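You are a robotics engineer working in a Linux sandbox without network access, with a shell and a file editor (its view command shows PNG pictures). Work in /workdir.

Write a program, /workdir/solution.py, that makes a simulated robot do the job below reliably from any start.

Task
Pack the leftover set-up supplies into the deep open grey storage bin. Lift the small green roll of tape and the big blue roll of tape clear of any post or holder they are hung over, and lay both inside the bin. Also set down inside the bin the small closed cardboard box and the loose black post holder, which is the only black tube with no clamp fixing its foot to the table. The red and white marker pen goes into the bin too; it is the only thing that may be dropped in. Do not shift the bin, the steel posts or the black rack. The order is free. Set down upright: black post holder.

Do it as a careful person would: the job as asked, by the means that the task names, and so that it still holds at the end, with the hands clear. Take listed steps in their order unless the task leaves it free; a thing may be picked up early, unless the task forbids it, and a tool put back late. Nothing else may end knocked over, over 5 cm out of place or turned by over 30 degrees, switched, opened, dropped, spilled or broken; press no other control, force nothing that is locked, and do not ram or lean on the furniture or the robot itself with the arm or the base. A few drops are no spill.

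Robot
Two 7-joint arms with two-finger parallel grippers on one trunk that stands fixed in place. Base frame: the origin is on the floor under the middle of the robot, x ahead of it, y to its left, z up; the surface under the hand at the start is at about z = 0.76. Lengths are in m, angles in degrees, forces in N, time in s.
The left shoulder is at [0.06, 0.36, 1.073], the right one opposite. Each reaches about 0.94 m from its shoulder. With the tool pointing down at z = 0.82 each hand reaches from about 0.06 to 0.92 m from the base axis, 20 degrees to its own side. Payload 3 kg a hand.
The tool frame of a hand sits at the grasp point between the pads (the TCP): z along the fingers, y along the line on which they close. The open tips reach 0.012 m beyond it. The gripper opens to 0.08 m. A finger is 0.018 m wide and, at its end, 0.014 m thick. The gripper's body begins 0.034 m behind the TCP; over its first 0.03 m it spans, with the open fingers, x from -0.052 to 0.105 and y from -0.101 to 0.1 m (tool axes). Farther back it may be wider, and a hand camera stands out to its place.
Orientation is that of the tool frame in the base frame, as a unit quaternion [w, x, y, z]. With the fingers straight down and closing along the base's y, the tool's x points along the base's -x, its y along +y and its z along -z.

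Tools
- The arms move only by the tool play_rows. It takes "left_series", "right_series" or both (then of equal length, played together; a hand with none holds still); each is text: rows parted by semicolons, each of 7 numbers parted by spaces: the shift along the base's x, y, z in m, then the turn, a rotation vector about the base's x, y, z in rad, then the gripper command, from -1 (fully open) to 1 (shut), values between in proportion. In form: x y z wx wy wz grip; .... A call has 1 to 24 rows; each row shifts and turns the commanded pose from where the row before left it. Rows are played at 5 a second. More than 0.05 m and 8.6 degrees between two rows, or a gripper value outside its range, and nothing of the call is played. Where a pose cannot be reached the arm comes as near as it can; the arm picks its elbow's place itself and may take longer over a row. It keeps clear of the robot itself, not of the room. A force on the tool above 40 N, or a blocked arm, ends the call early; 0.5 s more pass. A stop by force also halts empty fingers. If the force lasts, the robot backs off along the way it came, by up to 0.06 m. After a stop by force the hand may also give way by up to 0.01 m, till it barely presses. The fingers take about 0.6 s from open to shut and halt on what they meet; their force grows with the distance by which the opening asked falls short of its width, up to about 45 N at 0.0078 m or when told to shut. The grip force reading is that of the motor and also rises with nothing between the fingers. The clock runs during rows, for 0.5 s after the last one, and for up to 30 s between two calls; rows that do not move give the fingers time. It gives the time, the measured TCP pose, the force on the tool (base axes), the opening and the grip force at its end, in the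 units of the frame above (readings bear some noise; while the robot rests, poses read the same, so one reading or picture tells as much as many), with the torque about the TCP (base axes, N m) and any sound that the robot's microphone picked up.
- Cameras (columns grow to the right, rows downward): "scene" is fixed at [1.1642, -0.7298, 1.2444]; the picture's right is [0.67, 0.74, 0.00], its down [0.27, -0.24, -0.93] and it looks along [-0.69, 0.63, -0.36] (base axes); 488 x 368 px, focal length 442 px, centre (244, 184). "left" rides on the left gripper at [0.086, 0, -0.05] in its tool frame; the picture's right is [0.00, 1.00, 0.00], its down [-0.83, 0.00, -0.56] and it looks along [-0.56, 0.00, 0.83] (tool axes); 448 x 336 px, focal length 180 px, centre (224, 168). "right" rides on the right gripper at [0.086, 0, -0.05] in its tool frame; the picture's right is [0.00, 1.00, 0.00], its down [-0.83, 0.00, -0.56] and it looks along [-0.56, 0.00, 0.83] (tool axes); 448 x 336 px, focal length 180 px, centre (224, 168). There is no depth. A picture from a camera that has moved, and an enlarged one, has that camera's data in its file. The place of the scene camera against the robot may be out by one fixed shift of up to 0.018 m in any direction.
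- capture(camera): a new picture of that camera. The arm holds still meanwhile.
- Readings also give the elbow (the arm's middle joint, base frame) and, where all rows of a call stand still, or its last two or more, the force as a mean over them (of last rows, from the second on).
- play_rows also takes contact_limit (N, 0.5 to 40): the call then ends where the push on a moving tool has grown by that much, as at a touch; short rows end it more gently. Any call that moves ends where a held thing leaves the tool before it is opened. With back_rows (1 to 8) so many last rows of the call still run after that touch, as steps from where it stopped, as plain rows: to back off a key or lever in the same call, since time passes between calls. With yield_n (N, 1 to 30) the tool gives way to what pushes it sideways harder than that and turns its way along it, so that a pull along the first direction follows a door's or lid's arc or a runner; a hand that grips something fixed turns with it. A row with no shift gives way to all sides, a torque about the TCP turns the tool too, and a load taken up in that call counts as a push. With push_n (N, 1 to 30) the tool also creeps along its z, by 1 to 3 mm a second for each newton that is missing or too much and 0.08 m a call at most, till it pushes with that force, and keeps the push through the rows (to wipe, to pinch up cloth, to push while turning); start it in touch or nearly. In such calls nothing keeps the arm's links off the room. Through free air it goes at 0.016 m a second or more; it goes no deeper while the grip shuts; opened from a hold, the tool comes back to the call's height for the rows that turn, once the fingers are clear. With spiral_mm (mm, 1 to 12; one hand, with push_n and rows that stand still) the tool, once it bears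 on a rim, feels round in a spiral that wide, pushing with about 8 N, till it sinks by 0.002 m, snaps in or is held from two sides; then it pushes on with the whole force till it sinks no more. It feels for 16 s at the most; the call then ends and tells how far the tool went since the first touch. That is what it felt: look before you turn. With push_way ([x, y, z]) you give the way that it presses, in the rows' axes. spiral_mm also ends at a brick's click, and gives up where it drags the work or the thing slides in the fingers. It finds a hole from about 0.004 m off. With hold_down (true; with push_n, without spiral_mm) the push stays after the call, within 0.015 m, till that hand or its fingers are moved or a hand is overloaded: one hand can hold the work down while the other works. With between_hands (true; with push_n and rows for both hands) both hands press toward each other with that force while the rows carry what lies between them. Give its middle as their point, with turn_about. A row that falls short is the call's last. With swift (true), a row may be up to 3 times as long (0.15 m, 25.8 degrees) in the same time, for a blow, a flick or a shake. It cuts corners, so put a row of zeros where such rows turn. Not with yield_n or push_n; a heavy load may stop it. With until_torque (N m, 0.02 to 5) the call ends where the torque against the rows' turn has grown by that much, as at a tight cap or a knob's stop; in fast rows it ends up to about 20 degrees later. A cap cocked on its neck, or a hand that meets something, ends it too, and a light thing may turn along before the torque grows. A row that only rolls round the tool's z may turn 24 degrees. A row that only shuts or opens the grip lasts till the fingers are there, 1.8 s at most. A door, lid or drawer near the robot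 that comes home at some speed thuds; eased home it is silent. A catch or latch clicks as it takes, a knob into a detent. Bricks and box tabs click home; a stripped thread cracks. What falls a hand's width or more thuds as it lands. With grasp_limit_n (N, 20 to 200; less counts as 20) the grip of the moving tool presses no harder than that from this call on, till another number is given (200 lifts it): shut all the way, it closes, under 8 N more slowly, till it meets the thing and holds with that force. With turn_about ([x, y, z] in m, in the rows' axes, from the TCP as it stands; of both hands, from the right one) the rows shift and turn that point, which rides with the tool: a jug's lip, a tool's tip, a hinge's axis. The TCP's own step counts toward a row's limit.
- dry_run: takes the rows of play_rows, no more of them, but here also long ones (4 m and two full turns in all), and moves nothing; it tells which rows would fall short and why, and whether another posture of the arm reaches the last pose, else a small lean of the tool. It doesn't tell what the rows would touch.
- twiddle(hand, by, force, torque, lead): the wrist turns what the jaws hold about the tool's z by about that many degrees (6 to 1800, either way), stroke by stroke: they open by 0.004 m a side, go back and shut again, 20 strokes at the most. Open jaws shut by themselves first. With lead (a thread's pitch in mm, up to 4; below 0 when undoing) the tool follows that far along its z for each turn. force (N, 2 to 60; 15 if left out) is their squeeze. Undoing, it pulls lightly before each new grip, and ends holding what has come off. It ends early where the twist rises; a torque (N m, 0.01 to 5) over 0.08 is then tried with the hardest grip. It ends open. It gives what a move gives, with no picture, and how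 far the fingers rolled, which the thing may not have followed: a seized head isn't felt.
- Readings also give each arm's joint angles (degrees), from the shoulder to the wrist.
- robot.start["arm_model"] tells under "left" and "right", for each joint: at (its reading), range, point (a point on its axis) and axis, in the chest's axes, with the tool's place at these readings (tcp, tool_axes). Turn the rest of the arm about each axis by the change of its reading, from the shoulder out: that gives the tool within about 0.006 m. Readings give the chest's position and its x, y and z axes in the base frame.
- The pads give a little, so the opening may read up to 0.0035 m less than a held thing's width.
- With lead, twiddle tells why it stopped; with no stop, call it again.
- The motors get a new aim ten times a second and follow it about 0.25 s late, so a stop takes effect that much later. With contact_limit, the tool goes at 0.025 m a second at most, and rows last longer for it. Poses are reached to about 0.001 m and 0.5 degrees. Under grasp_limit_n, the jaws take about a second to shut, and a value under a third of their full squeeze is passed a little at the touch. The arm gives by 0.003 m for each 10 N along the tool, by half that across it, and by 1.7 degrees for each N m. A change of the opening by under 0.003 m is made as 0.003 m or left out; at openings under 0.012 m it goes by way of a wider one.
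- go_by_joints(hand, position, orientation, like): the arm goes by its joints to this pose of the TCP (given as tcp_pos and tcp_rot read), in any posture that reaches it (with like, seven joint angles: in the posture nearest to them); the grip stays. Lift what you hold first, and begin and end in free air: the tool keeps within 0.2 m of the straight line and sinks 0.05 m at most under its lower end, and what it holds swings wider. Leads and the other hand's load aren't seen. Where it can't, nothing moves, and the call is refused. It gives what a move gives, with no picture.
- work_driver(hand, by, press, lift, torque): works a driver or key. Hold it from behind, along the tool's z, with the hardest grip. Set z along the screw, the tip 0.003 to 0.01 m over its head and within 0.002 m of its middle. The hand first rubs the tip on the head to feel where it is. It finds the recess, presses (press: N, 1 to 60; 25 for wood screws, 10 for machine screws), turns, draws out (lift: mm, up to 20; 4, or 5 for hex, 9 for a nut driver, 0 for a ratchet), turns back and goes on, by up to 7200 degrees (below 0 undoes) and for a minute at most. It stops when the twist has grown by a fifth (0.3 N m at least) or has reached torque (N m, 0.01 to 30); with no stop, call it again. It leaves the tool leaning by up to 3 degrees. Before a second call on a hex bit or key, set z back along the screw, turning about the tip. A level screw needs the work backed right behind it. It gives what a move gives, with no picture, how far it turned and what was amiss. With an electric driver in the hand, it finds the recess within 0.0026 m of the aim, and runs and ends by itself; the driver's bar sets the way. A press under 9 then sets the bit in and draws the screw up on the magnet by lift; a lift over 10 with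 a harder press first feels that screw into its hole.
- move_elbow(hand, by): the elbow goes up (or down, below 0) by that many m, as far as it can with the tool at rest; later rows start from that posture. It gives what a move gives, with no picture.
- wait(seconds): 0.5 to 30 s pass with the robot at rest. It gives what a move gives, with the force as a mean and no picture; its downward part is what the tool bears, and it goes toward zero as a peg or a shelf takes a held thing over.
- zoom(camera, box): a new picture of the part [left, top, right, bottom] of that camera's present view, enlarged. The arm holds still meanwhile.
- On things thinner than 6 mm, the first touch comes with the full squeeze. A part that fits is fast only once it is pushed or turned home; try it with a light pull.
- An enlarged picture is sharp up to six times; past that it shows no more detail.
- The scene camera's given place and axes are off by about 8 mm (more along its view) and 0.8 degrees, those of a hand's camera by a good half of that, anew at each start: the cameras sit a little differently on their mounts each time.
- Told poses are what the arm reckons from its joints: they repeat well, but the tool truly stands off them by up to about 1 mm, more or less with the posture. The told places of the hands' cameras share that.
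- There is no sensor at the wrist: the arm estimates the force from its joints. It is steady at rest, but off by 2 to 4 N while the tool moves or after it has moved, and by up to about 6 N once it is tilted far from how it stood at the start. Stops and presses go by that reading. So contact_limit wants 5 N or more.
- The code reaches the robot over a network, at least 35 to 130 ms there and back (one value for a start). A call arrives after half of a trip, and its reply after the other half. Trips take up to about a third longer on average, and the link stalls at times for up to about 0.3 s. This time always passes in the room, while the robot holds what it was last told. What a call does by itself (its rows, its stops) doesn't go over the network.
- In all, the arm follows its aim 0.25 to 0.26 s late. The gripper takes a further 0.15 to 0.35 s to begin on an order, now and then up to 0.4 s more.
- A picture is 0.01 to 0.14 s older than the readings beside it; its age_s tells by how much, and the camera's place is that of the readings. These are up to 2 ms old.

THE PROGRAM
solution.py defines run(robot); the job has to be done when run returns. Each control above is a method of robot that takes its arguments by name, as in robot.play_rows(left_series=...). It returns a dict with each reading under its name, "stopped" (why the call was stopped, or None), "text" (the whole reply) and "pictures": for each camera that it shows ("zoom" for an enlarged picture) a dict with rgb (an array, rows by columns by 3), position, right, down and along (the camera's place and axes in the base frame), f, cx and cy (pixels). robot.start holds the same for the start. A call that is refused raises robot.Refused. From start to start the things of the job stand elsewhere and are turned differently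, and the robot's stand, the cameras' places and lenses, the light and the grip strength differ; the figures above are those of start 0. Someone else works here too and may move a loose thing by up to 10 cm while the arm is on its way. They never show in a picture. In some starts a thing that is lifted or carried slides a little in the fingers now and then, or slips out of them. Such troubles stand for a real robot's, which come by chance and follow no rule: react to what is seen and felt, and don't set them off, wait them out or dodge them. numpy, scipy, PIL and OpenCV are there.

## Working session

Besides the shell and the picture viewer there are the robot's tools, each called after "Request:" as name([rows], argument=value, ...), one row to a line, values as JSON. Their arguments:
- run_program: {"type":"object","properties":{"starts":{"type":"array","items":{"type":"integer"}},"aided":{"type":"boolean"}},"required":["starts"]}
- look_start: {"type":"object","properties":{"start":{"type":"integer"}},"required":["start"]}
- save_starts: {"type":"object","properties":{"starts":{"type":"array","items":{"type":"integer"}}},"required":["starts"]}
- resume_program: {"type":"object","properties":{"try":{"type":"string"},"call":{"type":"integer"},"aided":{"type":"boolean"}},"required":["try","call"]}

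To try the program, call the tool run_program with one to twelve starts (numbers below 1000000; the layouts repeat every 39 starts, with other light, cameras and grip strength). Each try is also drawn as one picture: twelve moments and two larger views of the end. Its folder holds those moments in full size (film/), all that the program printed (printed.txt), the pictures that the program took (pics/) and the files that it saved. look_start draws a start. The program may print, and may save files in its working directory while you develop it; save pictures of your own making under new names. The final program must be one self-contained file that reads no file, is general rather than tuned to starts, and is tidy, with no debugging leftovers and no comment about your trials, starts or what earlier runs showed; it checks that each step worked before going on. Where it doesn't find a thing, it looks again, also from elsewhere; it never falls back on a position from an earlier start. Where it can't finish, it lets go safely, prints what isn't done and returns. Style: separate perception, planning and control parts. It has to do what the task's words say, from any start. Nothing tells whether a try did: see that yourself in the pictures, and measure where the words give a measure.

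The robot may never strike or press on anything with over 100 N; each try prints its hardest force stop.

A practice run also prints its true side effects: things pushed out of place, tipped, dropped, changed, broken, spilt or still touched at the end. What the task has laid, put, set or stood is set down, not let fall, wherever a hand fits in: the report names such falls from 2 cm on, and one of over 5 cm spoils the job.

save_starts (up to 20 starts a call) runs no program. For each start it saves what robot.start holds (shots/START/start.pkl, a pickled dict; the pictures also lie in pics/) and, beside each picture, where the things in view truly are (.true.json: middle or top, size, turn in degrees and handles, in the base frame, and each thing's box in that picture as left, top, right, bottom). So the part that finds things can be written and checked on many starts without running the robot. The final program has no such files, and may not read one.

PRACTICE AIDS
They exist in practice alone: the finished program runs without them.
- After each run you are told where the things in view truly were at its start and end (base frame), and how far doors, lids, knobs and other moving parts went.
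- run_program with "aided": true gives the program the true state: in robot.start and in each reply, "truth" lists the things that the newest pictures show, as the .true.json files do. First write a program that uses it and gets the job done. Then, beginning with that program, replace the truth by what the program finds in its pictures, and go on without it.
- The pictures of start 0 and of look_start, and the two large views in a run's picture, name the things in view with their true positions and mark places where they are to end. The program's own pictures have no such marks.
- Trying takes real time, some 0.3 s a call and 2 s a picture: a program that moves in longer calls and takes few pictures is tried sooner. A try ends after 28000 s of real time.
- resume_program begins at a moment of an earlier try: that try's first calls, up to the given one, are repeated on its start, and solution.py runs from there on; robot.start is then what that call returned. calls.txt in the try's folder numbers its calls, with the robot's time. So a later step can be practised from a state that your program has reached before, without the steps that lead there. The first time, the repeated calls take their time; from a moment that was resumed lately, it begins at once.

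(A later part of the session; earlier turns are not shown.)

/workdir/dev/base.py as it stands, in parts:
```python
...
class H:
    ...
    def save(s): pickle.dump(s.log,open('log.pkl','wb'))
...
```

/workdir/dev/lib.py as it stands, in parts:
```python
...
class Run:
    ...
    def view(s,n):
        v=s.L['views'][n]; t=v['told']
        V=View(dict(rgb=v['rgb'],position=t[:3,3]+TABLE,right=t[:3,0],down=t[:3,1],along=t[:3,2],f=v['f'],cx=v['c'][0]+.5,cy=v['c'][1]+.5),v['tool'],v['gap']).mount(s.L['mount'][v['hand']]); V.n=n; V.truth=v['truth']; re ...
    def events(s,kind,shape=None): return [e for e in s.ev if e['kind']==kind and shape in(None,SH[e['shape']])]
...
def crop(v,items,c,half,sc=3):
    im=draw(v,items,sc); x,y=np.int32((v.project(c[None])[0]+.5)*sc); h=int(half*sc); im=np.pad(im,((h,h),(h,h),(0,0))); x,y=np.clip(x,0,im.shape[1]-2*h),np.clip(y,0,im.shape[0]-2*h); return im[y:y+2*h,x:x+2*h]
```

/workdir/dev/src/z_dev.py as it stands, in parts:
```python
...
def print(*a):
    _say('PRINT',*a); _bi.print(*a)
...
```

View /workdir/runs/048_start192/film.png

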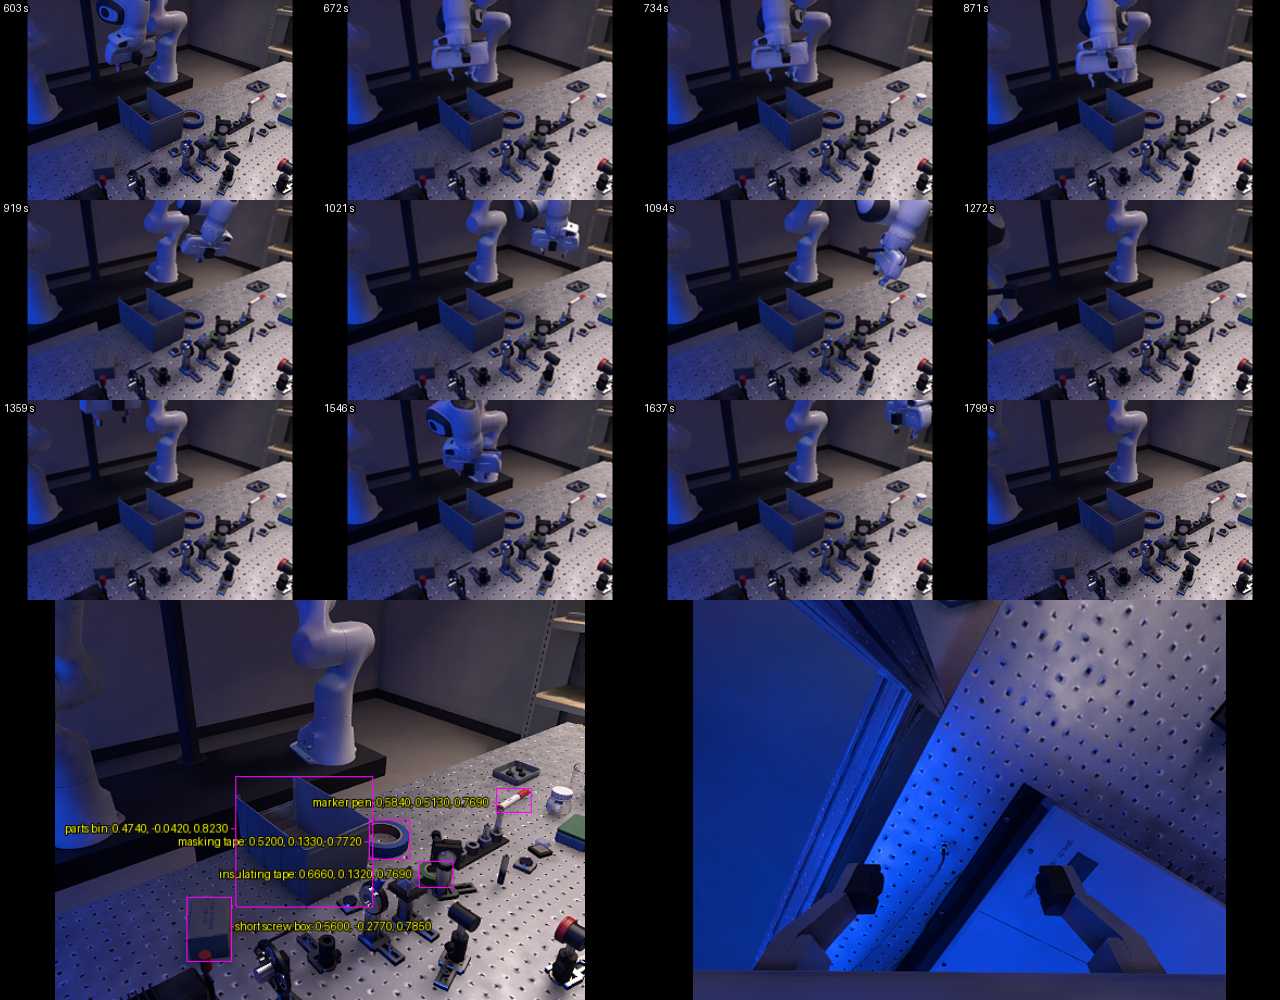

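```bash
cd /workdir/dev; cat src/e_scene.py; ls ../runs/048_start192 ../runs/046_start192; sed -n 30,44p ../runs/048_start192/calls.txt | cut -c1-220
```

```text
# ======================================================================================
# Perception: what is known about the room
# ======================================================================================

SUPPLIES = GREEN, HOLDER, BLUE, BOX, MARKER
WORK_AREA = (CELLS[..., 0] > 0.34) & (CELLS[..., 0] < 0.96) & (np.abs(CELLS[..., 1]) < 0.72)
UPRIGHT = 0.98
GOOD_MATCH = {BIN: 0.9, BLUE: 0.8, GREEN: 0.7, BOX: 0.7, HOLDER: 0.7, MARKER: 0.8}


class Scene:
    """Where the bin and the supplies are, and what else stands on the table. doubts holds,
    for each thing whose place is not sure, the point at which to look for it first."""

    def __init__(self):
        self.poses, self.doubts, self.clutter = {}, {}, Clutter()

    def things(self):
        return list(self.poses.items())

    def in_bin(self, shape):
        """Whether all of a thing lies within the bin's walls."""
        if shape not in self.poses or BIN not in self.poses:
            return False
        corners = carry(inverse(self.poses[BIN]) @ self.poses[shape], shape.corners)
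        return bool((np.abs(corners) < (0.08, 0.122, 0.125)).all())

    def packed(self, shape):
        inside = self.in_bin(shape) and shape not in self.doubts
        return inside and (shape is not HOLDER or self.poses[shape][2, 2] > UPRIGHT)

    def finder(self, views, shape, wary=False):
        covers = [(other, pose) for other, pose in self.things() if other in (BIN, BOX) and other is not shape]
        return Finder(views, covers, self.misgiving) if wary else Finder(views, covers)

    def misgiving(self, shape, pose):
        """A thing can hardly reach into the table or another thing, or be where something else has always stood."""
        points = carry(pose, shape.probes)
        clash = any(shape.contains(carry(inverse(pose) @ place, other.skin[::3]), -0.003).any()
                    for other, place in self.things() if other is not shape and other not in self.doubts)
        crowding = np.mean(self.clutter.heights()[cell_of(points)] > points[:, 2] + 0.005)
        return 0.25 * ((clash or points[:, 2].min() < -0.005) + crowding)

    def survey(self, views):
        """Find everything in the first views of the table."""
        finder = Finder(views)
        for shape in (BIN, *SUPPLIES):
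            rests = shape.rests[-1:] if shape is GREEN else shape.rests[:1]
            self.accept(shape, finder.search(shape, WORK_AREA & ~self.taken(shape), rests))
        self.clutter.edge = table_edge(views)
        self.note_clutter(views)

    def note_clutter(self, views):
        for view in views:
            self.clutter.add(view, self.things())

    def accept(self, shape, found):
        """Take a sighting for true if it matches well; tells whether it does."""
        if found.match < GOOD_MATCH[shape]:
            return False
        self.poses[shape] = found.pose
        self.doubts.pop(shape, None)
        if shape is GREEN and POST not in self.poses and 12 < slant(found.pose[:3, 2]) < 30 and not self.in_bin(GREEN):
            self.poses[POST] = post_of(found.pose)
        return True

    def taken(self, shape):
        """Map of where other things stand; the holder and a tape may stand one within the other."""
        taken = np.zeros(CELLS.shape[:2], np.uint8)
        for other, pose in self.things():
            if other is not shape and {other, shape} - {HOLDER, BLUE, GREEN, POST}:
                rows, columns = cell_of(carry(pose, other.corners))
                cv2.fillConvexPoly(taken, cv2.convexHull(np.int32(vec(columns, rows))), 1)
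        return taken > 0

    def hung(self, shape):
        pose = self.poses[shape]
        return shape is GREEN and POST in self.poses and norm((pose - self.poses[POST])[:2, 3]) < 0.02

    def confirm(self, shape, views):
        """Fit a thing where it is thought to be."""
        pose = self.poses[shape]
        finder = self.finder(views, shape, wary=shape is HOLDER and pose[2, 2] < UPRIGHT)
        lies_flat = abs(carry(pose, shape.corners)[:, 2].min()) < 0.002 and slant(pose[:3, 2]) % 90 < 0.5
        freedom = ON_TOP if lies_flat else LOOSE
        found = finder.best_fit(shape, [pose], freedom)
        return finder.spin(found.pose, freedom) if shape is HOLDER else found

    def drift(self, shape, view):
        """The small shift with which one view shows a thing; None if it does not show it in its place."""
        found = self.confirm(shape, [view])
        shift = (found.pose - self.poses[shape])[:3, 3] * (1, 1, 0)
        return shift if found.match >= GOOD_MATCH[shape] and norm(shift) <= 0.005 else None

    def seek(self, shape, views, around):
        """The best sighting near a point: at rest on the table, or else aslant or on top of something."""
        finder, near = self.finder(views, shape, wary=True), WORK_AREA & (norm(CELLS - around[:2]) < 0.22)
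        found = finder.search(shape, near & ~self.taken(shape), shape.rests)
        if shape is BIN:
            return found
        raised = [(shifted(pose, rise * UP), period) for rise in (0.004, 0.016, 0.03) for pose, period in shape.rests]
        fits = [finder.best_fit(shape, finder.guesses(shape, lie, near, 3), 2 * LOOSE)
                for lie in raised if found.match < 1]
        ranked = sorted([found, *fits], key=lambda fit: -fit.match)
        guesses = [finder.hunt(shape, fit.pose, 2 * LOOSE) for fit in ranked[:4]]
        if shape is HOLDER:
            found, guesses = finder.spin(found.pose, ON_TOP), [finder.spin(guess.pose, LOOSE) for guess in guesses]
        return preferred(found, clearest(*guesses))

    def find(self, shape, views, around):
        """The best sighting of a thing, where it was or else near a point."""
        if not views:
            return Sighting()
        found = self.confirm(shape, views) if shape in self.poses else Sighting()
        return found if found.match > 1 else preferred(found, self.seek(shape, views, around))

    def is_sure(self, shape, found):
        """A sighting in a new place has to match better than one that bears out the old."""
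        margin = found.match - GOOD_MATCH[shape]
        return margin > 0.2 or margin > 0 and shape in self.poses and apart(found.pose, self.poses[shape]) < 0.01

    def settle(self, shape, views):
        """Find a thing that has just been let go in the bin."""
        freedom = LOOSE * ((4, 4, 2, 1.5, 1.5, 1.5) if shape is MARKER else (1, 1, 0.5, 0.5, 0.5, 1))
        self.accept(shape, self.finder(views, shape).hunt(shape, self.poses[shape], freedom))
        self.review(shape, views)

    def review(self, shape, views):
        """See that a thing has not upset the holder on its way into the bin. The others may be covered by now."""
        for other in (BIN, *filter(self.packed, SUPPLIES)):
            if other is not shape and not self.accept(other, self.confirm(other, views)) and other in (BIN, HOLDER):
                self.doubts[other] = self.poses[other][:3, 3]


def post_of(tape_pose):
    """The steel post hardly shows, but a tape that hangs aslant has it against its raised side."""
    downhill = unit(tape_pose[:3, 2] * np.sign(tape_pose[2, 2]) * (1, 1, 0))
    return frame(tape_pose[:3, 3] * (1, 1, 0) - 0.006 * downhill)


def in_hand(shape, view, held):
    """Find a held thing between the fingers; the pose is given and returned in the tool's axes."""
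    sightings = []
    for scale in (1, 3):
        spread = np.diag([0.005 * scale, 0.001 * scale, 0.004 * scale, 0.015 + 0.015 * scale, 0.15 * scale, 0.03])
        freedom = (spread.reshape(6, 2, 3) @ view.tool[:3, :3].T).reshape(6, 6)
        sightings.append(Finder([view]).hunt(shape, view.tool @ held, freedom))
    found = preferred(*sightings)
    if shape is HOLDER and (view.tool @ held)[2, 2] < UPRIGHT:
        found = Finder([view]).spin(found.pose, freedom / 3)
    return inverse(view.tool) @ found.pose if found.match > GOOD_MATCH[shape] else None
../runs/046_start192:
calls.txt
film
film.png
log.pkl
log.txt
pics
printed.txt
solution.py

../runs/048_start192:
calls.txt
film
film.png
log.pkl
log.txt
pics
printed.txt
solution.py
30 34.8 s capture
31 37.4 s go_by_joints
32 38.8 s go_by_joints
33 40.3 s go_by_joints
34 40.4 s capture
35 41.8 s go_by_joints
36 43.1 s go_by_joints
37 44.3 s go_by_joints
38 45.5 s go_by_joints
39 45.5 s capture
40 46.6 s go_by_joints
41 47.9 s go_by_joints
42 49.0 s go_by_joints
43 50.1 s go_by_joints
44 50.2 s capture
```

```bash
cd /workdir/dev; cat src/d_find.py; cat lib.py; cat ed.py
```

```text
# ======================================================================================
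# Perception: finding a thing and fitting its model to the pictures' edges
# ======================================================================================

def ramp(values, low, high):
    return np.clip((values - low) / (high - low), 0, 1)


def colour_maps(view):
    """For each kind of surface, how much each pixel looks like it."""
    red, green, blue = cv2.split(blur(view.log, 0.7))
    light = (red + green + blue) / 3
    rows, columns = np.indices(light.shape)
    bare = view.bare[cell_of(view.cast(vec(columns.ravel(), rows.ravel())))].reshape(light.shape)
    shade = (np.median(light[bare]) if bare.any() else np.percentile(light, 70)) - light
    solid, black = 1.0 - bare, ramp(shade, 0.5, 0.9)
    reddish = ramp(np.minimum(red - green, red - blue + 0.25), 0.2, 0.45)
    maps = dict(solid=solid, black=black, red=reddish, white=(1 - reddish) * (1 - black),
                card=solid * (1 - ramp(shade, 0.9, 1.3)) * (1 - ramp(green - np.maximum(red, blue), 0.1, 0.2)),
                blue=solid * ramp(blue - red, 0.1, 0.35),
                green=ramp(np.minimum(green - red, 2 * green - red - blue), 0.08, 0.25))
    return {name: image.astype(np.float32) for name, image in maps.items()}


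def edge_field(image, sigma, floor):
    """For each pixel, how clearly an edge runs there: cosine and sine of twice its normal's angle."""
    down, right = np.gradient(blur(image, sigma), axis=(0, 1))
    xx, xy, yy = (blur(dot(a, b), 0.7) for a, b in ((right, right), (right, down), (down, down)))
    return np.dstack([xx - yy, 2 * xy]) / (xx + yy + floor ** 2)[..., None]


def double_angle(normals):
    x, y = np.moveaxis(unit(normals), -1, 0)
    return vec(x * x - y * y, 2 * x * y)


class Finder:
    """Finds things in views that show one state of the room. covers are the shapes and poses that may
    hide them, and misgiving tells how much less a match counts at a pose."""

    PAD = 40

    def __init__(self, views, covers=(), misgiving=lambda shape, pose: 0):
        self.views, self.covers, self.misgiving, self.planes = views, covers, misgiving, {}

    def plane(self, height, colour=None):
        """The views' mean edge field, or colour, on a level plane; a map of every second cell."""
        key = round(height, 3), colour
        if key not in self.planes:
            cells = CELLS[::2, ::2] if colour else CELLS
            total, weight = 0, 0.7 if len(self.views) > 2 else 0.01
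            for view in self.views:
                pixels = view.project(vec(cells[..., 0], cells[..., 1], height))
                valid = (sample(view.unmasked, pixels) > 0.99) & (norm(cells - view.eye[:2]) < 1.5 * view.eye[2])
                valid = cv2.erode(valid.astype(np.float32), np.ones((3, 3)))[..., None]
                if colour:
                    image = sample(view.colours[colour], pixels)[..., None]
                else:
                    image = edge_field(sample(view.smooth, pixels), 0.7, 0.03)
                total, weight = total + image * valid, weight + valid
            layers = np.moveaxis(total / weight, -1, 0)
            self.planes[key] = [np.pad(layer if colour else blur(layer, 0.7)[::2, ::2], self.PAD) for layer in layers]
        return self.planes[key]

    def guesses(self, shape, lie, area, count):
        """Poses where the thing, seen from above in one of its rests, matches best."""
        resting, period = lie
        edges = move_edges(resting, shape.edges(resting, 10 * UP))
        edges = edges[(np.abs(edges[:, 1, 2]) < 0.3) & (edges[:, 0, 2] > 0.4 * edges[:, 0, 2].max())]
        rows, columns = np.nonzero(area[::2, ::2])
        top, left, height, width = rows.min(), columns.min(), np.ptp(rows) + 1, np.ptp(columns) + 1
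        step = np.degrees(0.005 / norm(edges[:, 0, :2]).max())
        best, best_yaw = np.full((height, width), -9.0), np.zeros((height, width))
        for yaw in np.arange(0, period or 1, step):
            pose = frame(rotation=turned(yaw))
            turned_edges = move_edges(pose, edges)
            normals = double_angle(vec(turned_edges[:, 1, 0], -turned_edges[:, 1, 1]))
            terms = [(point, None, normal / len(edges)) for point, normal in zip(turned_edges[:, 0], normals)]
            terms += [(point, colour, [0.6 / len(points) / len(shape.paint)])
                      for colour, points in shape.paint for point in carry(pose @ resting, points)]
            score = np.zeros((height, width), np.float32)
            for point, colour, weights in terms:
                row, column = np.rint(point[:2] / (2 * CELL)).astype(int) + (top, left) + self.PAD
                level = round(point[2] / 0.008) * 0.008 if colour else round(point[2] / 0.002) * 0.002
                for image, weight in zip(self.plane(level, colour), weights):
                    score += np.float32(weight) * image[row:row + height, column:column + width]
            best_yaw[score > best] = yaw
            best = np.maximum(best, score)
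        peaks = (best == ndimage.maximum_filter(best, 7)) & area[::2, ::2][top:top + height, left:left + width]
        ranked = np.argwhere(peaks)[np.argsort(-best[peaks])[:count]]
        return [frame((*CELLS[2 * (i + top), 2 * (j + left)], 0), turned(best_yaw[i, j])) @ resting for i, j in ranked]

    def in_sight(self, view, points):
        seen = sample(view.unmasked, view.project(points)) > 0.99
        for shape, pose in self.covers:
            seen &= ~shape.hides(carry(inverse(pose), points), carry(inverse(pose), view.eye[None])[0])
        return seen

    def outlines(self, shape, pose):
        """Each view that shows the thing, with the edges that it shows and its pixels to the metre."""
        for view in self.views:
            edges = shape.edges(pose, view.eye)
            seen = self.in_sight(view, carry(pose, edges[:, 0]))
            if seen.sum() > 0.15 * len(edges) and norm(pose[:2, 3] - view.eye[:2]) < 1.5 * max(view.eye[2], 0.1):
                yield view, edges[seen], view.focal / norm(pose[:3, 3] - view.eye)

    def match(self, shape, pose, variants=None, slack=0.0006, unseen=20):
        """How well the pictures show the thing at a pose, or at each of many variants of it.
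        The more edge points are taken as unseen, the more it counts how much of the thing shows."""
        poses = pose if variants is None else variants
        total, count = np.zeros(poses.shape[:-2]), unseen
        for view, edges, scale in self.outlines(shape, pose):
            sigma = max(0.6, slack * scale)
            pixels = view.project(carry(poses, edges[:, 0]))
            along = view.project(carry(poses, edges[:, 0] + 0.001 * edges[:, 1])) - pixels
            fits = -dot(sample(view.edge_field(round(sigma, 1)), pixels), double_angle(along)).mean(-1)
            for colour, points in shape.paint:
                shown = self.in_sight(view, carry(pose, points))
                if view.focal / scale < 0.16 and colour in ("card", "white"):
                    colour = "solid"  # so close, it lies in the hand's shadow
                if shown.any():
                    alike = sample(view.colours[colour], view.project(carry(poses, points[shown])))
                    fits += 0.6 / len(shape.paint) * alike.mean(-1)
            total, count = total + fits * len(edges), count + len(edges)
        return total / count

    def fit(self, shape, pose, freedom, reach=0.005):
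        """Move the model onto the edges in the pictures. Each row of freedom is a shift and
        a turn about the thing's origin that it may make, as large as is to be expected."""
        moved = np.zeros(len(freedom))
        for span in (reach, 0.6 * reach, 0.002, 0.001):
            parts = [self.crossings(*outline, pose, freedom, span) for outline in self.outlines(shape, pose)]
            if not parts:
                break
            offsets, strengths, slopes = map(np.vstack, zip(*parts))
            step = np.zeros(len(freedom))
            for width in np.repeat([0.5, 0.35, 0.25], 3):
                weights = strengths * np.exp(-0.5 * ((offsets - (slopes @ step)[:, None]) / width) ** 2)
                target = dot(weights, offsets) / (weights.sum(1) + 1e-9)
                trust = slopes.T * weights.sum(1) / (weights.sum(1) + 0.3)
                step = np.linalg.solve(trust @ slopes + np.eye(len(step)), trust @ target - moved)
            moved += step
            pose = nudged(pose, step @ freedom)
        return pose

    @staticmethod
    def crossings(view, edges, scale, pose, freedom, span):
        """Picture edges across each model edge: their offsets and strengths, and how the model's
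        edge moves with each freedom; offsets are in units of the span that was searched."""
        span = max(span * scale, 2.0)
        pixels = view.project(carry(pose, edges[:, 0]))
        along = unit(view.project(carry(pose, edges[:, 0] + 0.001 * edges[:, 1])) - pixels)
        across = along[:, ::-1] * (1, -1)
        offsets = np.linspace(-1, 1, 41)
        lines = pixels[:, None] + span * offsets[:, None] * across[:, None]
        image, half = blur(view.log, max(0.6, span / 12)), max(0.6, span / 12) * across[:, None]
        beside = lines + np.linspace(-0.002, 0.002, 5)[:, None, None, None] * scale * along[:, None]
        contrast = norm((sample(image, beside + half) - sample(image, beside - half)).mean(0))
        peaks = (contrast == ndimage.maximum_filter1d(contrast, 7, axis=1)) & (np.abs(offsets) < 1)
        strengths = peaks * contrast ** 2 / (contrast ** 2 + 0.08 ** 2)
        slopes = dot(view.project(carry(nudged(pose, 0.01 * freedom), edges[:, 0])) - pixels, across).T
        return np.broadcast_to(offsets, strengths.shape), strengths, slopes / 0.01 / span

    def best_fit(self, shape, guesses, freedom, reach=0.005):
        poses = [self.fit(shape, pose, freedom, reach) for pose in guesses]
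        matches = [float(self.match(shape, pose)) - self.misgiving(shape, pose) for pose in poses]
        return clearest(*map(Sighting, poses, matches))

    def search(self, shape, area, rests):
        """The best pose within an area."""
        return self.best_fit(shape, [pose for lie in rests for pose in self.guesses(shape, lie, area, 3)], ON_TOP)

    def hunt(self, shape, pose, freedom):
        """The best pose close to an expected one, within about twice each freedom."""
        scatter = np.random.default_rng(0).normal(size=(1500, len(freedom))) @ freedom
        variants = nudged(pose, scatter)
        guesses = [pose]
        for guess in variants[np.argsort(-self.match(shape, pose, variants, 0.0025))[:4]]:
            close = nudged(guess, 0.25 * scatter[:300])
            guesses.append(close[np.argmax(self.match(shape, guess, close, 0.0012))])
        return self.best_fit(shape, guesses, freedom, 0.003)

    def spin(self, pose, freedom):
        """The best pose of the holder with its knob anywhere round it and, if it has fallen, its foot at either end."""
        def merit(guess):
            return self.match(HOLDER, guess, slack=0.001, unseen=50 * len(self.views)) - self.misgiving(HOLDER, guess)

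        ways = (pose, pose @ frame(rotation=turned(0, 180)))[:1 + (pose[2, 2] < 0.8)]
        spins = frame(rotation=turned(np.arange(0, 360, 12)))
        guesses = [max(self.fit(HOLDER, way, freedom) @ spins, key=merit) for way in ways]
        return self.best_fit(HOLDER, guesses, freedom, 0.003)


@dataclass
class Sighting:
    pose: np.ndarray = None
    match: float = -np.inf


def clearest(*sightings):
    return max((Sighting(), *sightings), key=lambda found: found.match)


def preferred(plain, other):
    """The plainer of two sightings, unless the other one matches clearly better."""
    return other if other.match > plain.match + 0.07 else plain


ON_TOP = np.diag([0.01, 0.01, 0, 0, 0, 0.2])[[0, 1, 5]]
LOOSE = np.diag([0.006, 0.006, 0.005, 0.12, 0.12, 0.12])
import sys,pickle,glob,time,os
sys.path.insert(0,'/workdir/dev')
for f in sorted(glob.glob('/workdir/dev/src/[a-i]_*.py')): exec(compile(open(f).read(),f,'exec'))
from mont import mont
def survey(d,cal=True):
    L,T=pickle.load(open(d+'/log.pkl','rb')); V={h:[View(p,t,g) for hh,p,g,t in L if hh==h] for h in SIDE}
    if cal:
        cf=d+'/cal.pkl'
        if not os.path.exists(cf): pickle.dump({h:calibrate(V[h]) for h in V},open(cf,'wb'))
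        c=pickle.load(open(cf,'rb'))
        for h in V:
            for v in V[h]: v.mount(c[h])
    return V,T
SURV=[d for d in sorted(glob.glob('/workdir/runs/01[13]_*')) if os.path.exists(d+'/log.pkl')]
NAMES={'parts bin':BIN,'masking tape':BLUE,'insulating tape':GREEN,'short screw box':BOX,'tall post holder':HOLDER,'marker pen':MARKER}
def tpose(n,t):
    c=np.array(t['centre'])-TABLE; y=t['yaw']; s=NAMES[n]
    if s is BIN: return frame((*c[:2],0),turned(y))
    if s is HOLDER: return frame(c-turned(y+90)@[0.0055,0,0],turned(y+90))
    if s is MARKER: return frame(c,turned(y,0,90))
    if s is GREEN: return frame(c,turned(0,-t['tilt']))
    return frame(c,turned(y))
AREA=(CELLS[...,0]>0.38)&(CELLS[...,0]<0.92)&(abs(CELLS[...,1])<0.68)
def perr(s,p,tp):
    d=(p-tp)[:3,3]*1000; ax=2 if s in(MARKER,GREEN,BLUE) else 0
    a=wrap(heading(p[:3,ax])-heading(tp[:3,ax]),180 if s is BOX else 360) if s not in(GREEN,BLUE) else np.degrees(np.arccos(min(1,abs(p[:3,2]@tp[:3,2]))))
    return np.r_[d,a]
def draw(v,items,sc=1.0,gam=0.7):
    im=cv2.resize((255*(v.rgb/255)**gam).astype(np.uint8),None,fx=sc,fy=sc,interpolation=cv2.INTER_CUBIC)
    for k,(s,p) in enumerate(items):
        for u in v.project(carry(p,s.edges(p,v.eye)[:,0])):
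            if abs(u).max()<3000: cv2.circle(im,tuple(np.int32((u+.5)*sc)),0 if sc<1.3 else 1,[(255,255,0),(255,0,255),(0,255,0),(255,0,0),(0,255,255),(255,128,0)][k%6],-1)
    return im

def hmap(H,x0=0.3,x1=1.0,y0=-0.75,y1=0.75,top=0.2):
    i0,j0=cell_of(np.array([x0,y0])); i1,j1=cell_of(np.array([x1,y1]))
    im=cv2.applyColorMap(np.uint8(np.clip(H[i0:i1,j0:j1]/top,0,1)*255),cv2.COLORMAP_TURBO)[...,::-1].copy(); im[H[i0:i1,j0:j1]==0]=0
    return im[::-1,::-1].copy()
SH={s.name:s for s in (*NAMES.values(),POST)}
class Run:
    def __init__(s,d):
        d=d if d.startswith('/') else glob.glob('/workdir/runs/'+d)[-1]
        s.d=d; s.L=pickle.load(open(d+'/log.pkl','rb')); s.ev=s.L['events']; s.K={h:Kinematics(s.L['start'],h) for h in SIDE}
    def view(s,n):
        v=s.L['views'][n]; t=v['told']
        V=View(dict(rgb=v['rgb'],position=t[:3,3]+TABLE,right=t[:3,0],down=t[:3,1],along=t[:3,2],f=v['f'],cx=v['c'][0]+.5,cy=v['c'][1]+.5),v['tool'],v['gap']).mount(s.L['mount'][v['hand']]); V.n=n; V.truth=v['truth']; return V
    def events(s,kind,shape=None): return [e for e in s.ev if e['kind']==kind and shape in(None,SH[e['shape']])]
    def scene(s,e):
        S=Scene(); S.poses={SH[k]:p for k,p in e['poses'].items()}
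        c=[x for x in s.ev[:[id(x) for x in s.ev].index(id(e))+1] if 'clutter' in x]
        S.clutter.known=c[-1]['clutter'].astype(np.float32) if c else np.zeros(CELLS.shape[:2],np.float32); return S
def crop(v,items,c,half,sc=3):
    im=draw(v,items,sc); x,y=np.int32((v.project(c[None])[0]+.5)*sc); h=int(half*sc); im=np.pad(im,((h,h),(h,h),(0,0))); x,y=np.clip(x,0,im.shape[1]-2*h),np.clip(y,0,im.shape[0]-2*h); return im[y:y+2*h,x:x+2*h]
def sub(f,a,b,n=1):
    s=open(f).read(); assert s.count(a)>=1,(f,a); open(f,'w').write(s.replace(a,b,n))
def between(f,a,b,new):
    s=open(f).read(); i=s.index(a); j=s.index(b,i); open(f,'w').write(s[:i]+new+s[j:])
A='src/a_geo.py'; B='src/b_shapes.py'; C='src/c_view.py'; D='src/d_find.py'; E='src/e_scene.py'; F='src/f_kin.py'; G='src/g_plan.py'; H='src/h_arm.py'; I='src/i_job.py'; Z='src/z_dev.py'
```

```bash
cd /workdir/dev; cat mont.py; cat > q30.py <<'E'
from lib import *
R=Run('048_start192')
ims=[]
for e in R.events('seek'):
    if e['views'][0] in (0,3,6,10,44):
        for n in e['views']:
            v=R.view(n); ims.append(crop(v,[(HOLDER,e['found'])],e['found'][:3,3],50,2.4))
for e in R.ev:
    if e['kind'] in('seek',) and e['views'][0]<20: print(e['views'], np.round(e['poses']['bin' if 'bin' in e['poses'] else list(e['poses'])[0]][:3,3],4))
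for n,v in enumerate(R.L['views'][:20]):
    t=v['truth'].get(BIN.name); print(n,v['call'],t and (t['centre'],t['yaw']))
from PIL import Image
rows=[np.hstack(ims[i:i+3]) for i in range(0,len(ims),3)]
rows+= [np.zeros_like(rows[0])]*(len(rows)%2)
Image.fromarray(np.vstack([np.hstack(rows[i:i+2]) for i in range(0,len(rows),2)])).save('v/m.png')
E
python q30.py
```

```text
import sys
from PIL import Image, ImageDraw
def mont(files,out,cols=4,scale=1.0,labels=None):
    ims=[Image.open(f).convert('RGB') if isinstance(f,str) else Image.fromarray(f) for f in files]
    w=int(max(i.width for i in ims)*scale);h=int(max(i.height for i in ims)*scale)
    rows=(len(ims)+cols-1)//cols
    M=Image.new('RGB',(w*cols,h*rows))
    for k,i in enumerate(ims):
        i=i.resize((int(i.width*scale),int(i.height*scale)),Image.LANCZOS)
        d=ImageDraw.Draw(i); d.text((3,3),str(labels[k]) if labels else str(k),fill=(255,255,0))
        M.paste(i,((k%cols)*w,(k//cols)*h))
    M.save(out)
if __name__=='__main__':
    mont(sys.argv[4:],sys.argv[1],int(sys.argv[2]),float(sys.argv[3]),labels=[f.split('/')[-1] for f in sys.argv[4:]])
[0, 1, 2] [ 0.4669 -0.0429  0.    ]
[3, 4, 5] [ 0.4669 -0.0442  0.    ]
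[6, 7, 8] [ 0.4642 -0.0438  0.    ]
[10, 11, 12] [ 0.4645 -0.0434  0.    ]
[17, 18, 19] [ 0.4656 -0.0435  0.    ]
0 6 ([0.469, -0.043, 0.823], -91.0)
1 9 ([0.469, -0.043, 0.823], -91.0)
2 12 ([0.469, -0.043, 0.823], -91.0)
3 26 ([0.464, -0.043, 0.823], -90.0)
4 29 ([0.464, -0.043, 0.823], -90.0)
5 32 ([0.464, -0.043, 0.823], -90.0)
6 46 ([0.465, -0.042, 0.823], -90.0)
7 49 ([0.465, -0.042, 0.823], -90.0)
8 52 ([0.465, -0.042, 0.823], -90.0)
9 65 ([0.483, -0.042, 0.985], -90.0)
10 70 ([0.474, -0.043, 0.823], -89.0)
11 73 ([0.474, -0.043, 0.823], -89.0)
12 76 ([0.474, -0.043, 0.823], -89.0)
13 78 ([0.474, -0.043, 0.823], -89.0)
14 81 ([0.474, -0.043, 0.823], -89.0)
15 84 ([0.474, -0.043, 0.823], -89.0)
16 96 ([0.474, -0.043, 0.823], -89.0)
17 107 ([0.474, -0.043, 0.823], -89.0)
18 110 ([0.474, -0.043, 0.823], -89.0)
19 113 ([0.474, -0.043, 0.823], -89.0)
```

View /workdir/dev/v/m.png

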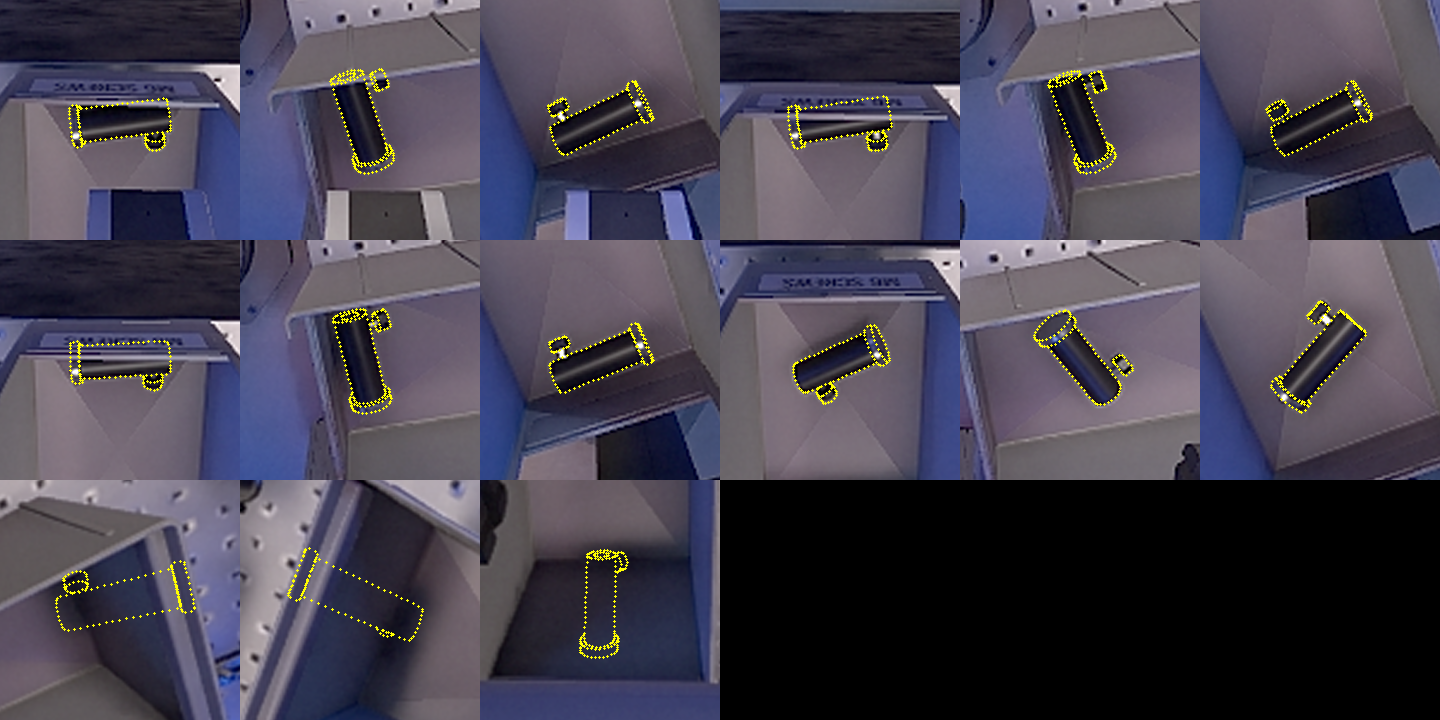

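```bash
cd /workdir/dev; sed -n 120,208p src/b_shapes.py; sed -n 120,222p src/c_view.py
```

```text
        edges = np.vstack([part.edges(eye) for part in self.parts]) if self.lines is None else self.lines
        edges = edges[np.abs(dot(edges[:, 1], unit(eye - edges[:, 0]))) < 0.95]
        edges = edges[~self.hides(edges[:, 0], eye)]
        edges[:, 0, :2] *= 1 - self.bevel / self.corners[:, :2].max(0)
        return edges


def rest(height, period, about_x=0, about_y=0, spin=0):
    return frame((0, 0, height), turned(0, about_x, about_y) @ turned(spin)), period


def tape(name, colour, radius, bore, core, width):
    face = circle((radius + core) / 2, 0, step=0.012)[:, 0]
    return Shape(name, [Tube(radius, (-width / 2, width / 2), bore, [core])],
                 [(colour, face + UP * width / 2)], [rest(width / 2, 0)])


def bin_shape():
    """The origin is under the middle; x runs across it, and y from the low front wall to the back."""
    half, long, high, sill = 0.075, 0.1175, 0.125, 0.069
    parts = [Block((-0.069, 0.069), (-0.11, 0.11), (0, BIN_FLOOR)),
             Block((-half, half), (0.112, long), (0, high)), Block((-half, half), (-long, -0.112), (0, sill))]
    lines = [polyline((-half, -long, high), (-half, long, high), (half, long, high), (half, -long, high)),
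             *[polyline((x, -0.112, high), (x, 0.11, high)) for x in (-0.072, 0.072)],
             polyline((-0.062, -long, sill), (0.062, -long, sill))]
    for x, y, z in ((0.069, 0.11, BIN_FLOOR), (0.072, 0.1135, 0)):
        lines.append(polyline((-x, -y, z), (-x, y, z), (x, y, z), (x, -y, z), (-x, -y, z), step=0.01))
    for side in (-1, 1):
        parts += [Block(sorted((side * 0.0712, side * half)), (-long, long), (0.04, high)),
                  Block(sorted((side * 0.0695, side * 0.0725)), (-0.113, 0.113), (0, 0.04)),
                  Block(sorted((side * 0.063, side * half)), (-long, -0.112), (sill, high))]
        for end in (-1, 1):
            lines.append(polyline((side * 0.072, end * 0.1135, 0), (side * half, end * long, high), step=0.01))
    floor = vec(*grid([-0.055, 0, 0.055], np.linspace(-0.095, 0.095, 5), BIN_FLOOR))
    return Shape("bin", parts, [("solid", floor)], [rest(0, 360)], np.vstack(lines))


BIN_FLOOR = 0.004
BIN = bin_shape()
BLUE = tape("blue tape", "blue", 0.056, 0.038, 0.041, 0.025)
GREEN = tape("green tape", "green", 0.031, 0.0165, 0.019, 0.019)
GREEN.rests.append(rest(0.024, 360, about_x=20))
BOX = Shape("box", [Block((-0.0425, 0.0425), (-0.03, 0.03), (-0.025, 0.025))],
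            [("card", vec(*grid([-0.034, 0, 0.034], [-0.022, 0, 0.022], [0.025])))],
            [rest(0.025, 180), rest(0.03, 180, about_x=90), rest(0.0425, 180, about_y=90)], bevel=0.0012)
KNOB = Tube(0.007, (0.018, 0.026), pose=frame((0, 0, 0.024), turned(about_y=90)))
HOLDER = Shape("post holder", [Tube(0.012, (-0.029, 0.035), 0.0063), Tube(0.0152, (-0.035, -0.029)), KNOB],
               [("black", np.vstack([vec([0.021, 0.023], 0, 0.024),
                                     *[circle(0.007, z, 0.02)[::2, 0] for z in (0, 0.017, 0.035)]]))],
               [rest(0.035, 360), rest(0.014, 360, 0, 93, 100), rest(0.014, 360, 0, 93, -100),
                rest(0.021, 360, 0, 79), rest(0.031, 360, 0, 57), rest(0.029, 360, 0, 118)])
MARKER = Shape("marker pen",
               [Tube(0.0083, (-0.0675, -0.06)), Tube(0.0083, (-0.06, 0.02)), Tube(0.0088, (0.02, 0.0675))],
               [("red", vec(0, 0, np.r_[-0.064, np.linspace(0.028, 0.062, 5)])),
                ("white", vec(0, 0, np.linspace(-0.052, 0.012, 6)))],
               [rest(0.0088, 360, about_y=90)])
POST = Shape("post", [Tube(0.007, (0, 0.088))])


def prism(first, second):
    """Points on the solid between two sets of 2 x 2 corners: dense on its edges, sparse on its faces."""
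    corners = np.array([first, second], float).reshape(2, 2, 2, 3)
    last = np.array([int(norm(np.diff(corners, axis=axis)).max() / 0.004) + 1 for axis in range(3)])
    index = np.indices(last + 1).reshape(3, -1).T
    ends = (index == 0) | (index == last)
    keep = (ends.sum(1) >= 2) | (ends.any(1) & (ends | (index % 2 == 0) & (index.sum(1, keepdims=True) % 4 < 2)).all(1))
    return vec(*[ndimage.map_coordinates(corners[..., k], (index[keep] / last).T, order=1) for k in range(3)])


def slab(x, y, z):
    return vec(*grid(x, y, z))


@cache
def hand_points(gap):
    """Points on the hand in its tool axes: fingers, body, camera with its bracket, and wrist."""
    near, waist = gap / 2, slab([-0.024, 0.024], [-0.102, 0.102], -0.044)
    knuckle = slab([-0.0105, 0.0105], [near, near + 0.026], -0.024)
    finger = np.vstack([prism(slab([-0.009, 0.009], [near, near + 0.014], 0.012), knuckle), knuckle - 0.01 * UP])
    camera_x, camera_z = [0.097, 0.1105, 0.078, 0.091], [-0.0495, -0.0685, -0.063, -0.082]
    return np.vstack([
        finger, finger * (1, -1, 1),
        prism(slab([-0.021, 0.021], [-0.096, 0.096], -0.034), waist),
        prism(waist, slab([-0.033, 0.033], [-0.102, 0.102], -0.11)),
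        prism(slab([-0.052, -0.03], [-0.017, 0.017], -0.046), slab([-0.052, -0.03], [-0.017, 0.017], -0.084)),
        prism(slab([-0.04, 0.04], [-0.09, 0], -0.1), slab([-0.04, 0.04], [-0.09, 0], -0.14))[::2],
        prism(vec(camera_x, -0.013, camera_z), vec(camera_x, 0.013, camera_z)),
        *[np.linspace((0.03, y, -0.0895), (0.083, y, -0.068), 30) for y in (-0.005, 0.005)],
        *[circle(0.045 if z > -0.18 else 0.06, z, 0.007)[:, 0] for z in np.arange(-0.1, -0.27, -0.015)]])
        return holes[(np.abs(norm(holes[:, None] - holes) - 0.03) < 0.009).sum(1) >= 2]

    @cached_property
    def bare(self):
        """Map of where the picture shows bare table: like the surround of a hole close by."""
        image, valid = self.from_above()
        if len(self.table_holes) < 5:
            return np.zeros(valid.shape, bool)
        others = np.ones(valid.shape, bool)
        others[cell_of(self.table_holes)] = False
        distance, nearest = ndimage.distance_transform_edt(others, sampling=CELL, return_indices=True)
        colour = cv2.medianBlur(image, 5)
        surround = cv2.medianBlur((image * 40).astype(np.uint8), 9)[tuple(nearest)] / 40
        alike = np.abs(colour - surround).max(2) < 0.2
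        return valid & (distance < 0.021) & (alike | (distance < 0.007))

    def shadow(self, things):
        """Map of the table that these things, given as shapes and poses, cover in the picture."""
        covered = np.zeros(CELLS.shape[:2], np.uint8)
        for shape, pose in things:
            corners = carry(pose, shape.corners)
            drop = np.maximum(self.eye[2] - corners[:, 2:], 0.01)
            spots = (self.eye + (corners - self.eye) * self.eye[2] / drop)[:, :2]
            cv2.fillConvexPoly(covered, cv2.convexHull(np.int32((spots - CORNER)[:, ::-1] / CELL + 0.5)), 1)
        return covered


def lattice_waves(points):
    return np.exp(2j * np.pi * points[..., :2] / HOLE_PITCH)


def lattice_phase(points):
    return np.angle(lattice_waves(points).sum(-2)) * HOLE_PITCH / (2 * np.pi)


def calibrate(views):
    """A camera's mounting error: the one that lays the holes of all views onto one lattice."""
    views = [view for view in views if len(view.holes) > 20]
    spread = np.repeat([0.006, 0.01], 3)

    def holes(error):
        return [view.mount(error).cast(view.holes) for view in views]

    def misfit(error, shared):
        spots = [np.vstack(holes(error))] if shared else holes(error)
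        apart = [wrap(spot[:, :2] - lattice_phase(spot), HOLE_PITCH).ravel() / 0.001 for spot in spots]
        return np.r_[np.concatenate(apart), 2 * error / spread]

    def agreement(error):
        return np.abs(lattice_waves(np.vstack(holes(error))).mean(0)).mean() - 0.005 * np.sum((error / spread) ** 2)

    def refine(error, shared):
        return least_squares(misfit, error, args=(shared,), loss="soft_l1", x_scale=spread, max_nfev=30).x

    if not views:
        return np.zeros(6)
    error = refine(np.zeros(6), False)
    steps = np.arange(-0.015, 0.016, 0.003)
    error = refine(max(error + vec(*grid(steps, steps, 0, 0, 0, 0)), key=agreement), True)
    for view in views:
        view.mount(error)
    return error


def table_edge(views):
    """How far ahead the table begins: at its first row of holes."""
    ahead = np.sort(np.concatenate([view.table_holes[:, 0] for view in views]))
    return ahead[5] if len(ahead) > 50 else CORNER[0]


class Clutter:
    """Everything else on the table. Space is free along each sight line to bare table, and
    where nothing but a known thing was ever seen through it."""

    FREE, SEEN, STRANGE = 1, 2, 4
    LEVELS = np.arange(0, 0.2, 0.005)

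    def __init__(self):
        self.marks = np.zeros((len(self.LEVELS), *CELLS.shape[:2]), np.uint8)
        self.edge, self.known = CORNER[0], None

    def add(self, view, things):
        valid, shadow = view.from_above()[1], view.shadow(things)
        strange = valid & ~view.bare & (cv2.dilate(shadow, disc(0.008)) == 0)
        marks = np.uint8(self.FREE * (view.bare & (shadow == 0)) + self.SEEN * valid + self.STRANGE * strange)
        for layer, level in zip(self.marks, self.LEVELS[self.LEVELS < view.eye[2] - 0.02]):
            scale = view.eye[2] / (view.eye[2] - level)
            row, column = (view.eye[:2] - CORNER) / CELL * (1 - scale)
            layer |= cv2.warpAffine(marks, np.array([[scale, 0, column], [0, scale, row]]),
                                    marks.shape[::-1], flags=cv2.INTER_NEAREST | cv2.WARP_INVERSE_MAP)
        self.known = None

    def heights(self):
        """Upper bound on the height of what stands on each cell."""
        if self.known is None:
            self.known = np.zeros(CELLS.shape[:2], np.float32)
            standing = np.uint8(CELLS[..., 0] > self.edge + 0.02)
            on_table = standing.copy()
            for layer, level in zip(self.marks, self.LEVELS):
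                solid = np.uint8((layer == 0) | (layer == self.SEEN + self.STRANGE)) & on_table
                standing = cv2.morphologyEx(solid & cv2.dilate(standing, disc(0.002)), cv2.MORPH_OPEN, disc(0.002))
                self.known[standing > 0] = level + self.LEVELS[1]
        return self.known
```

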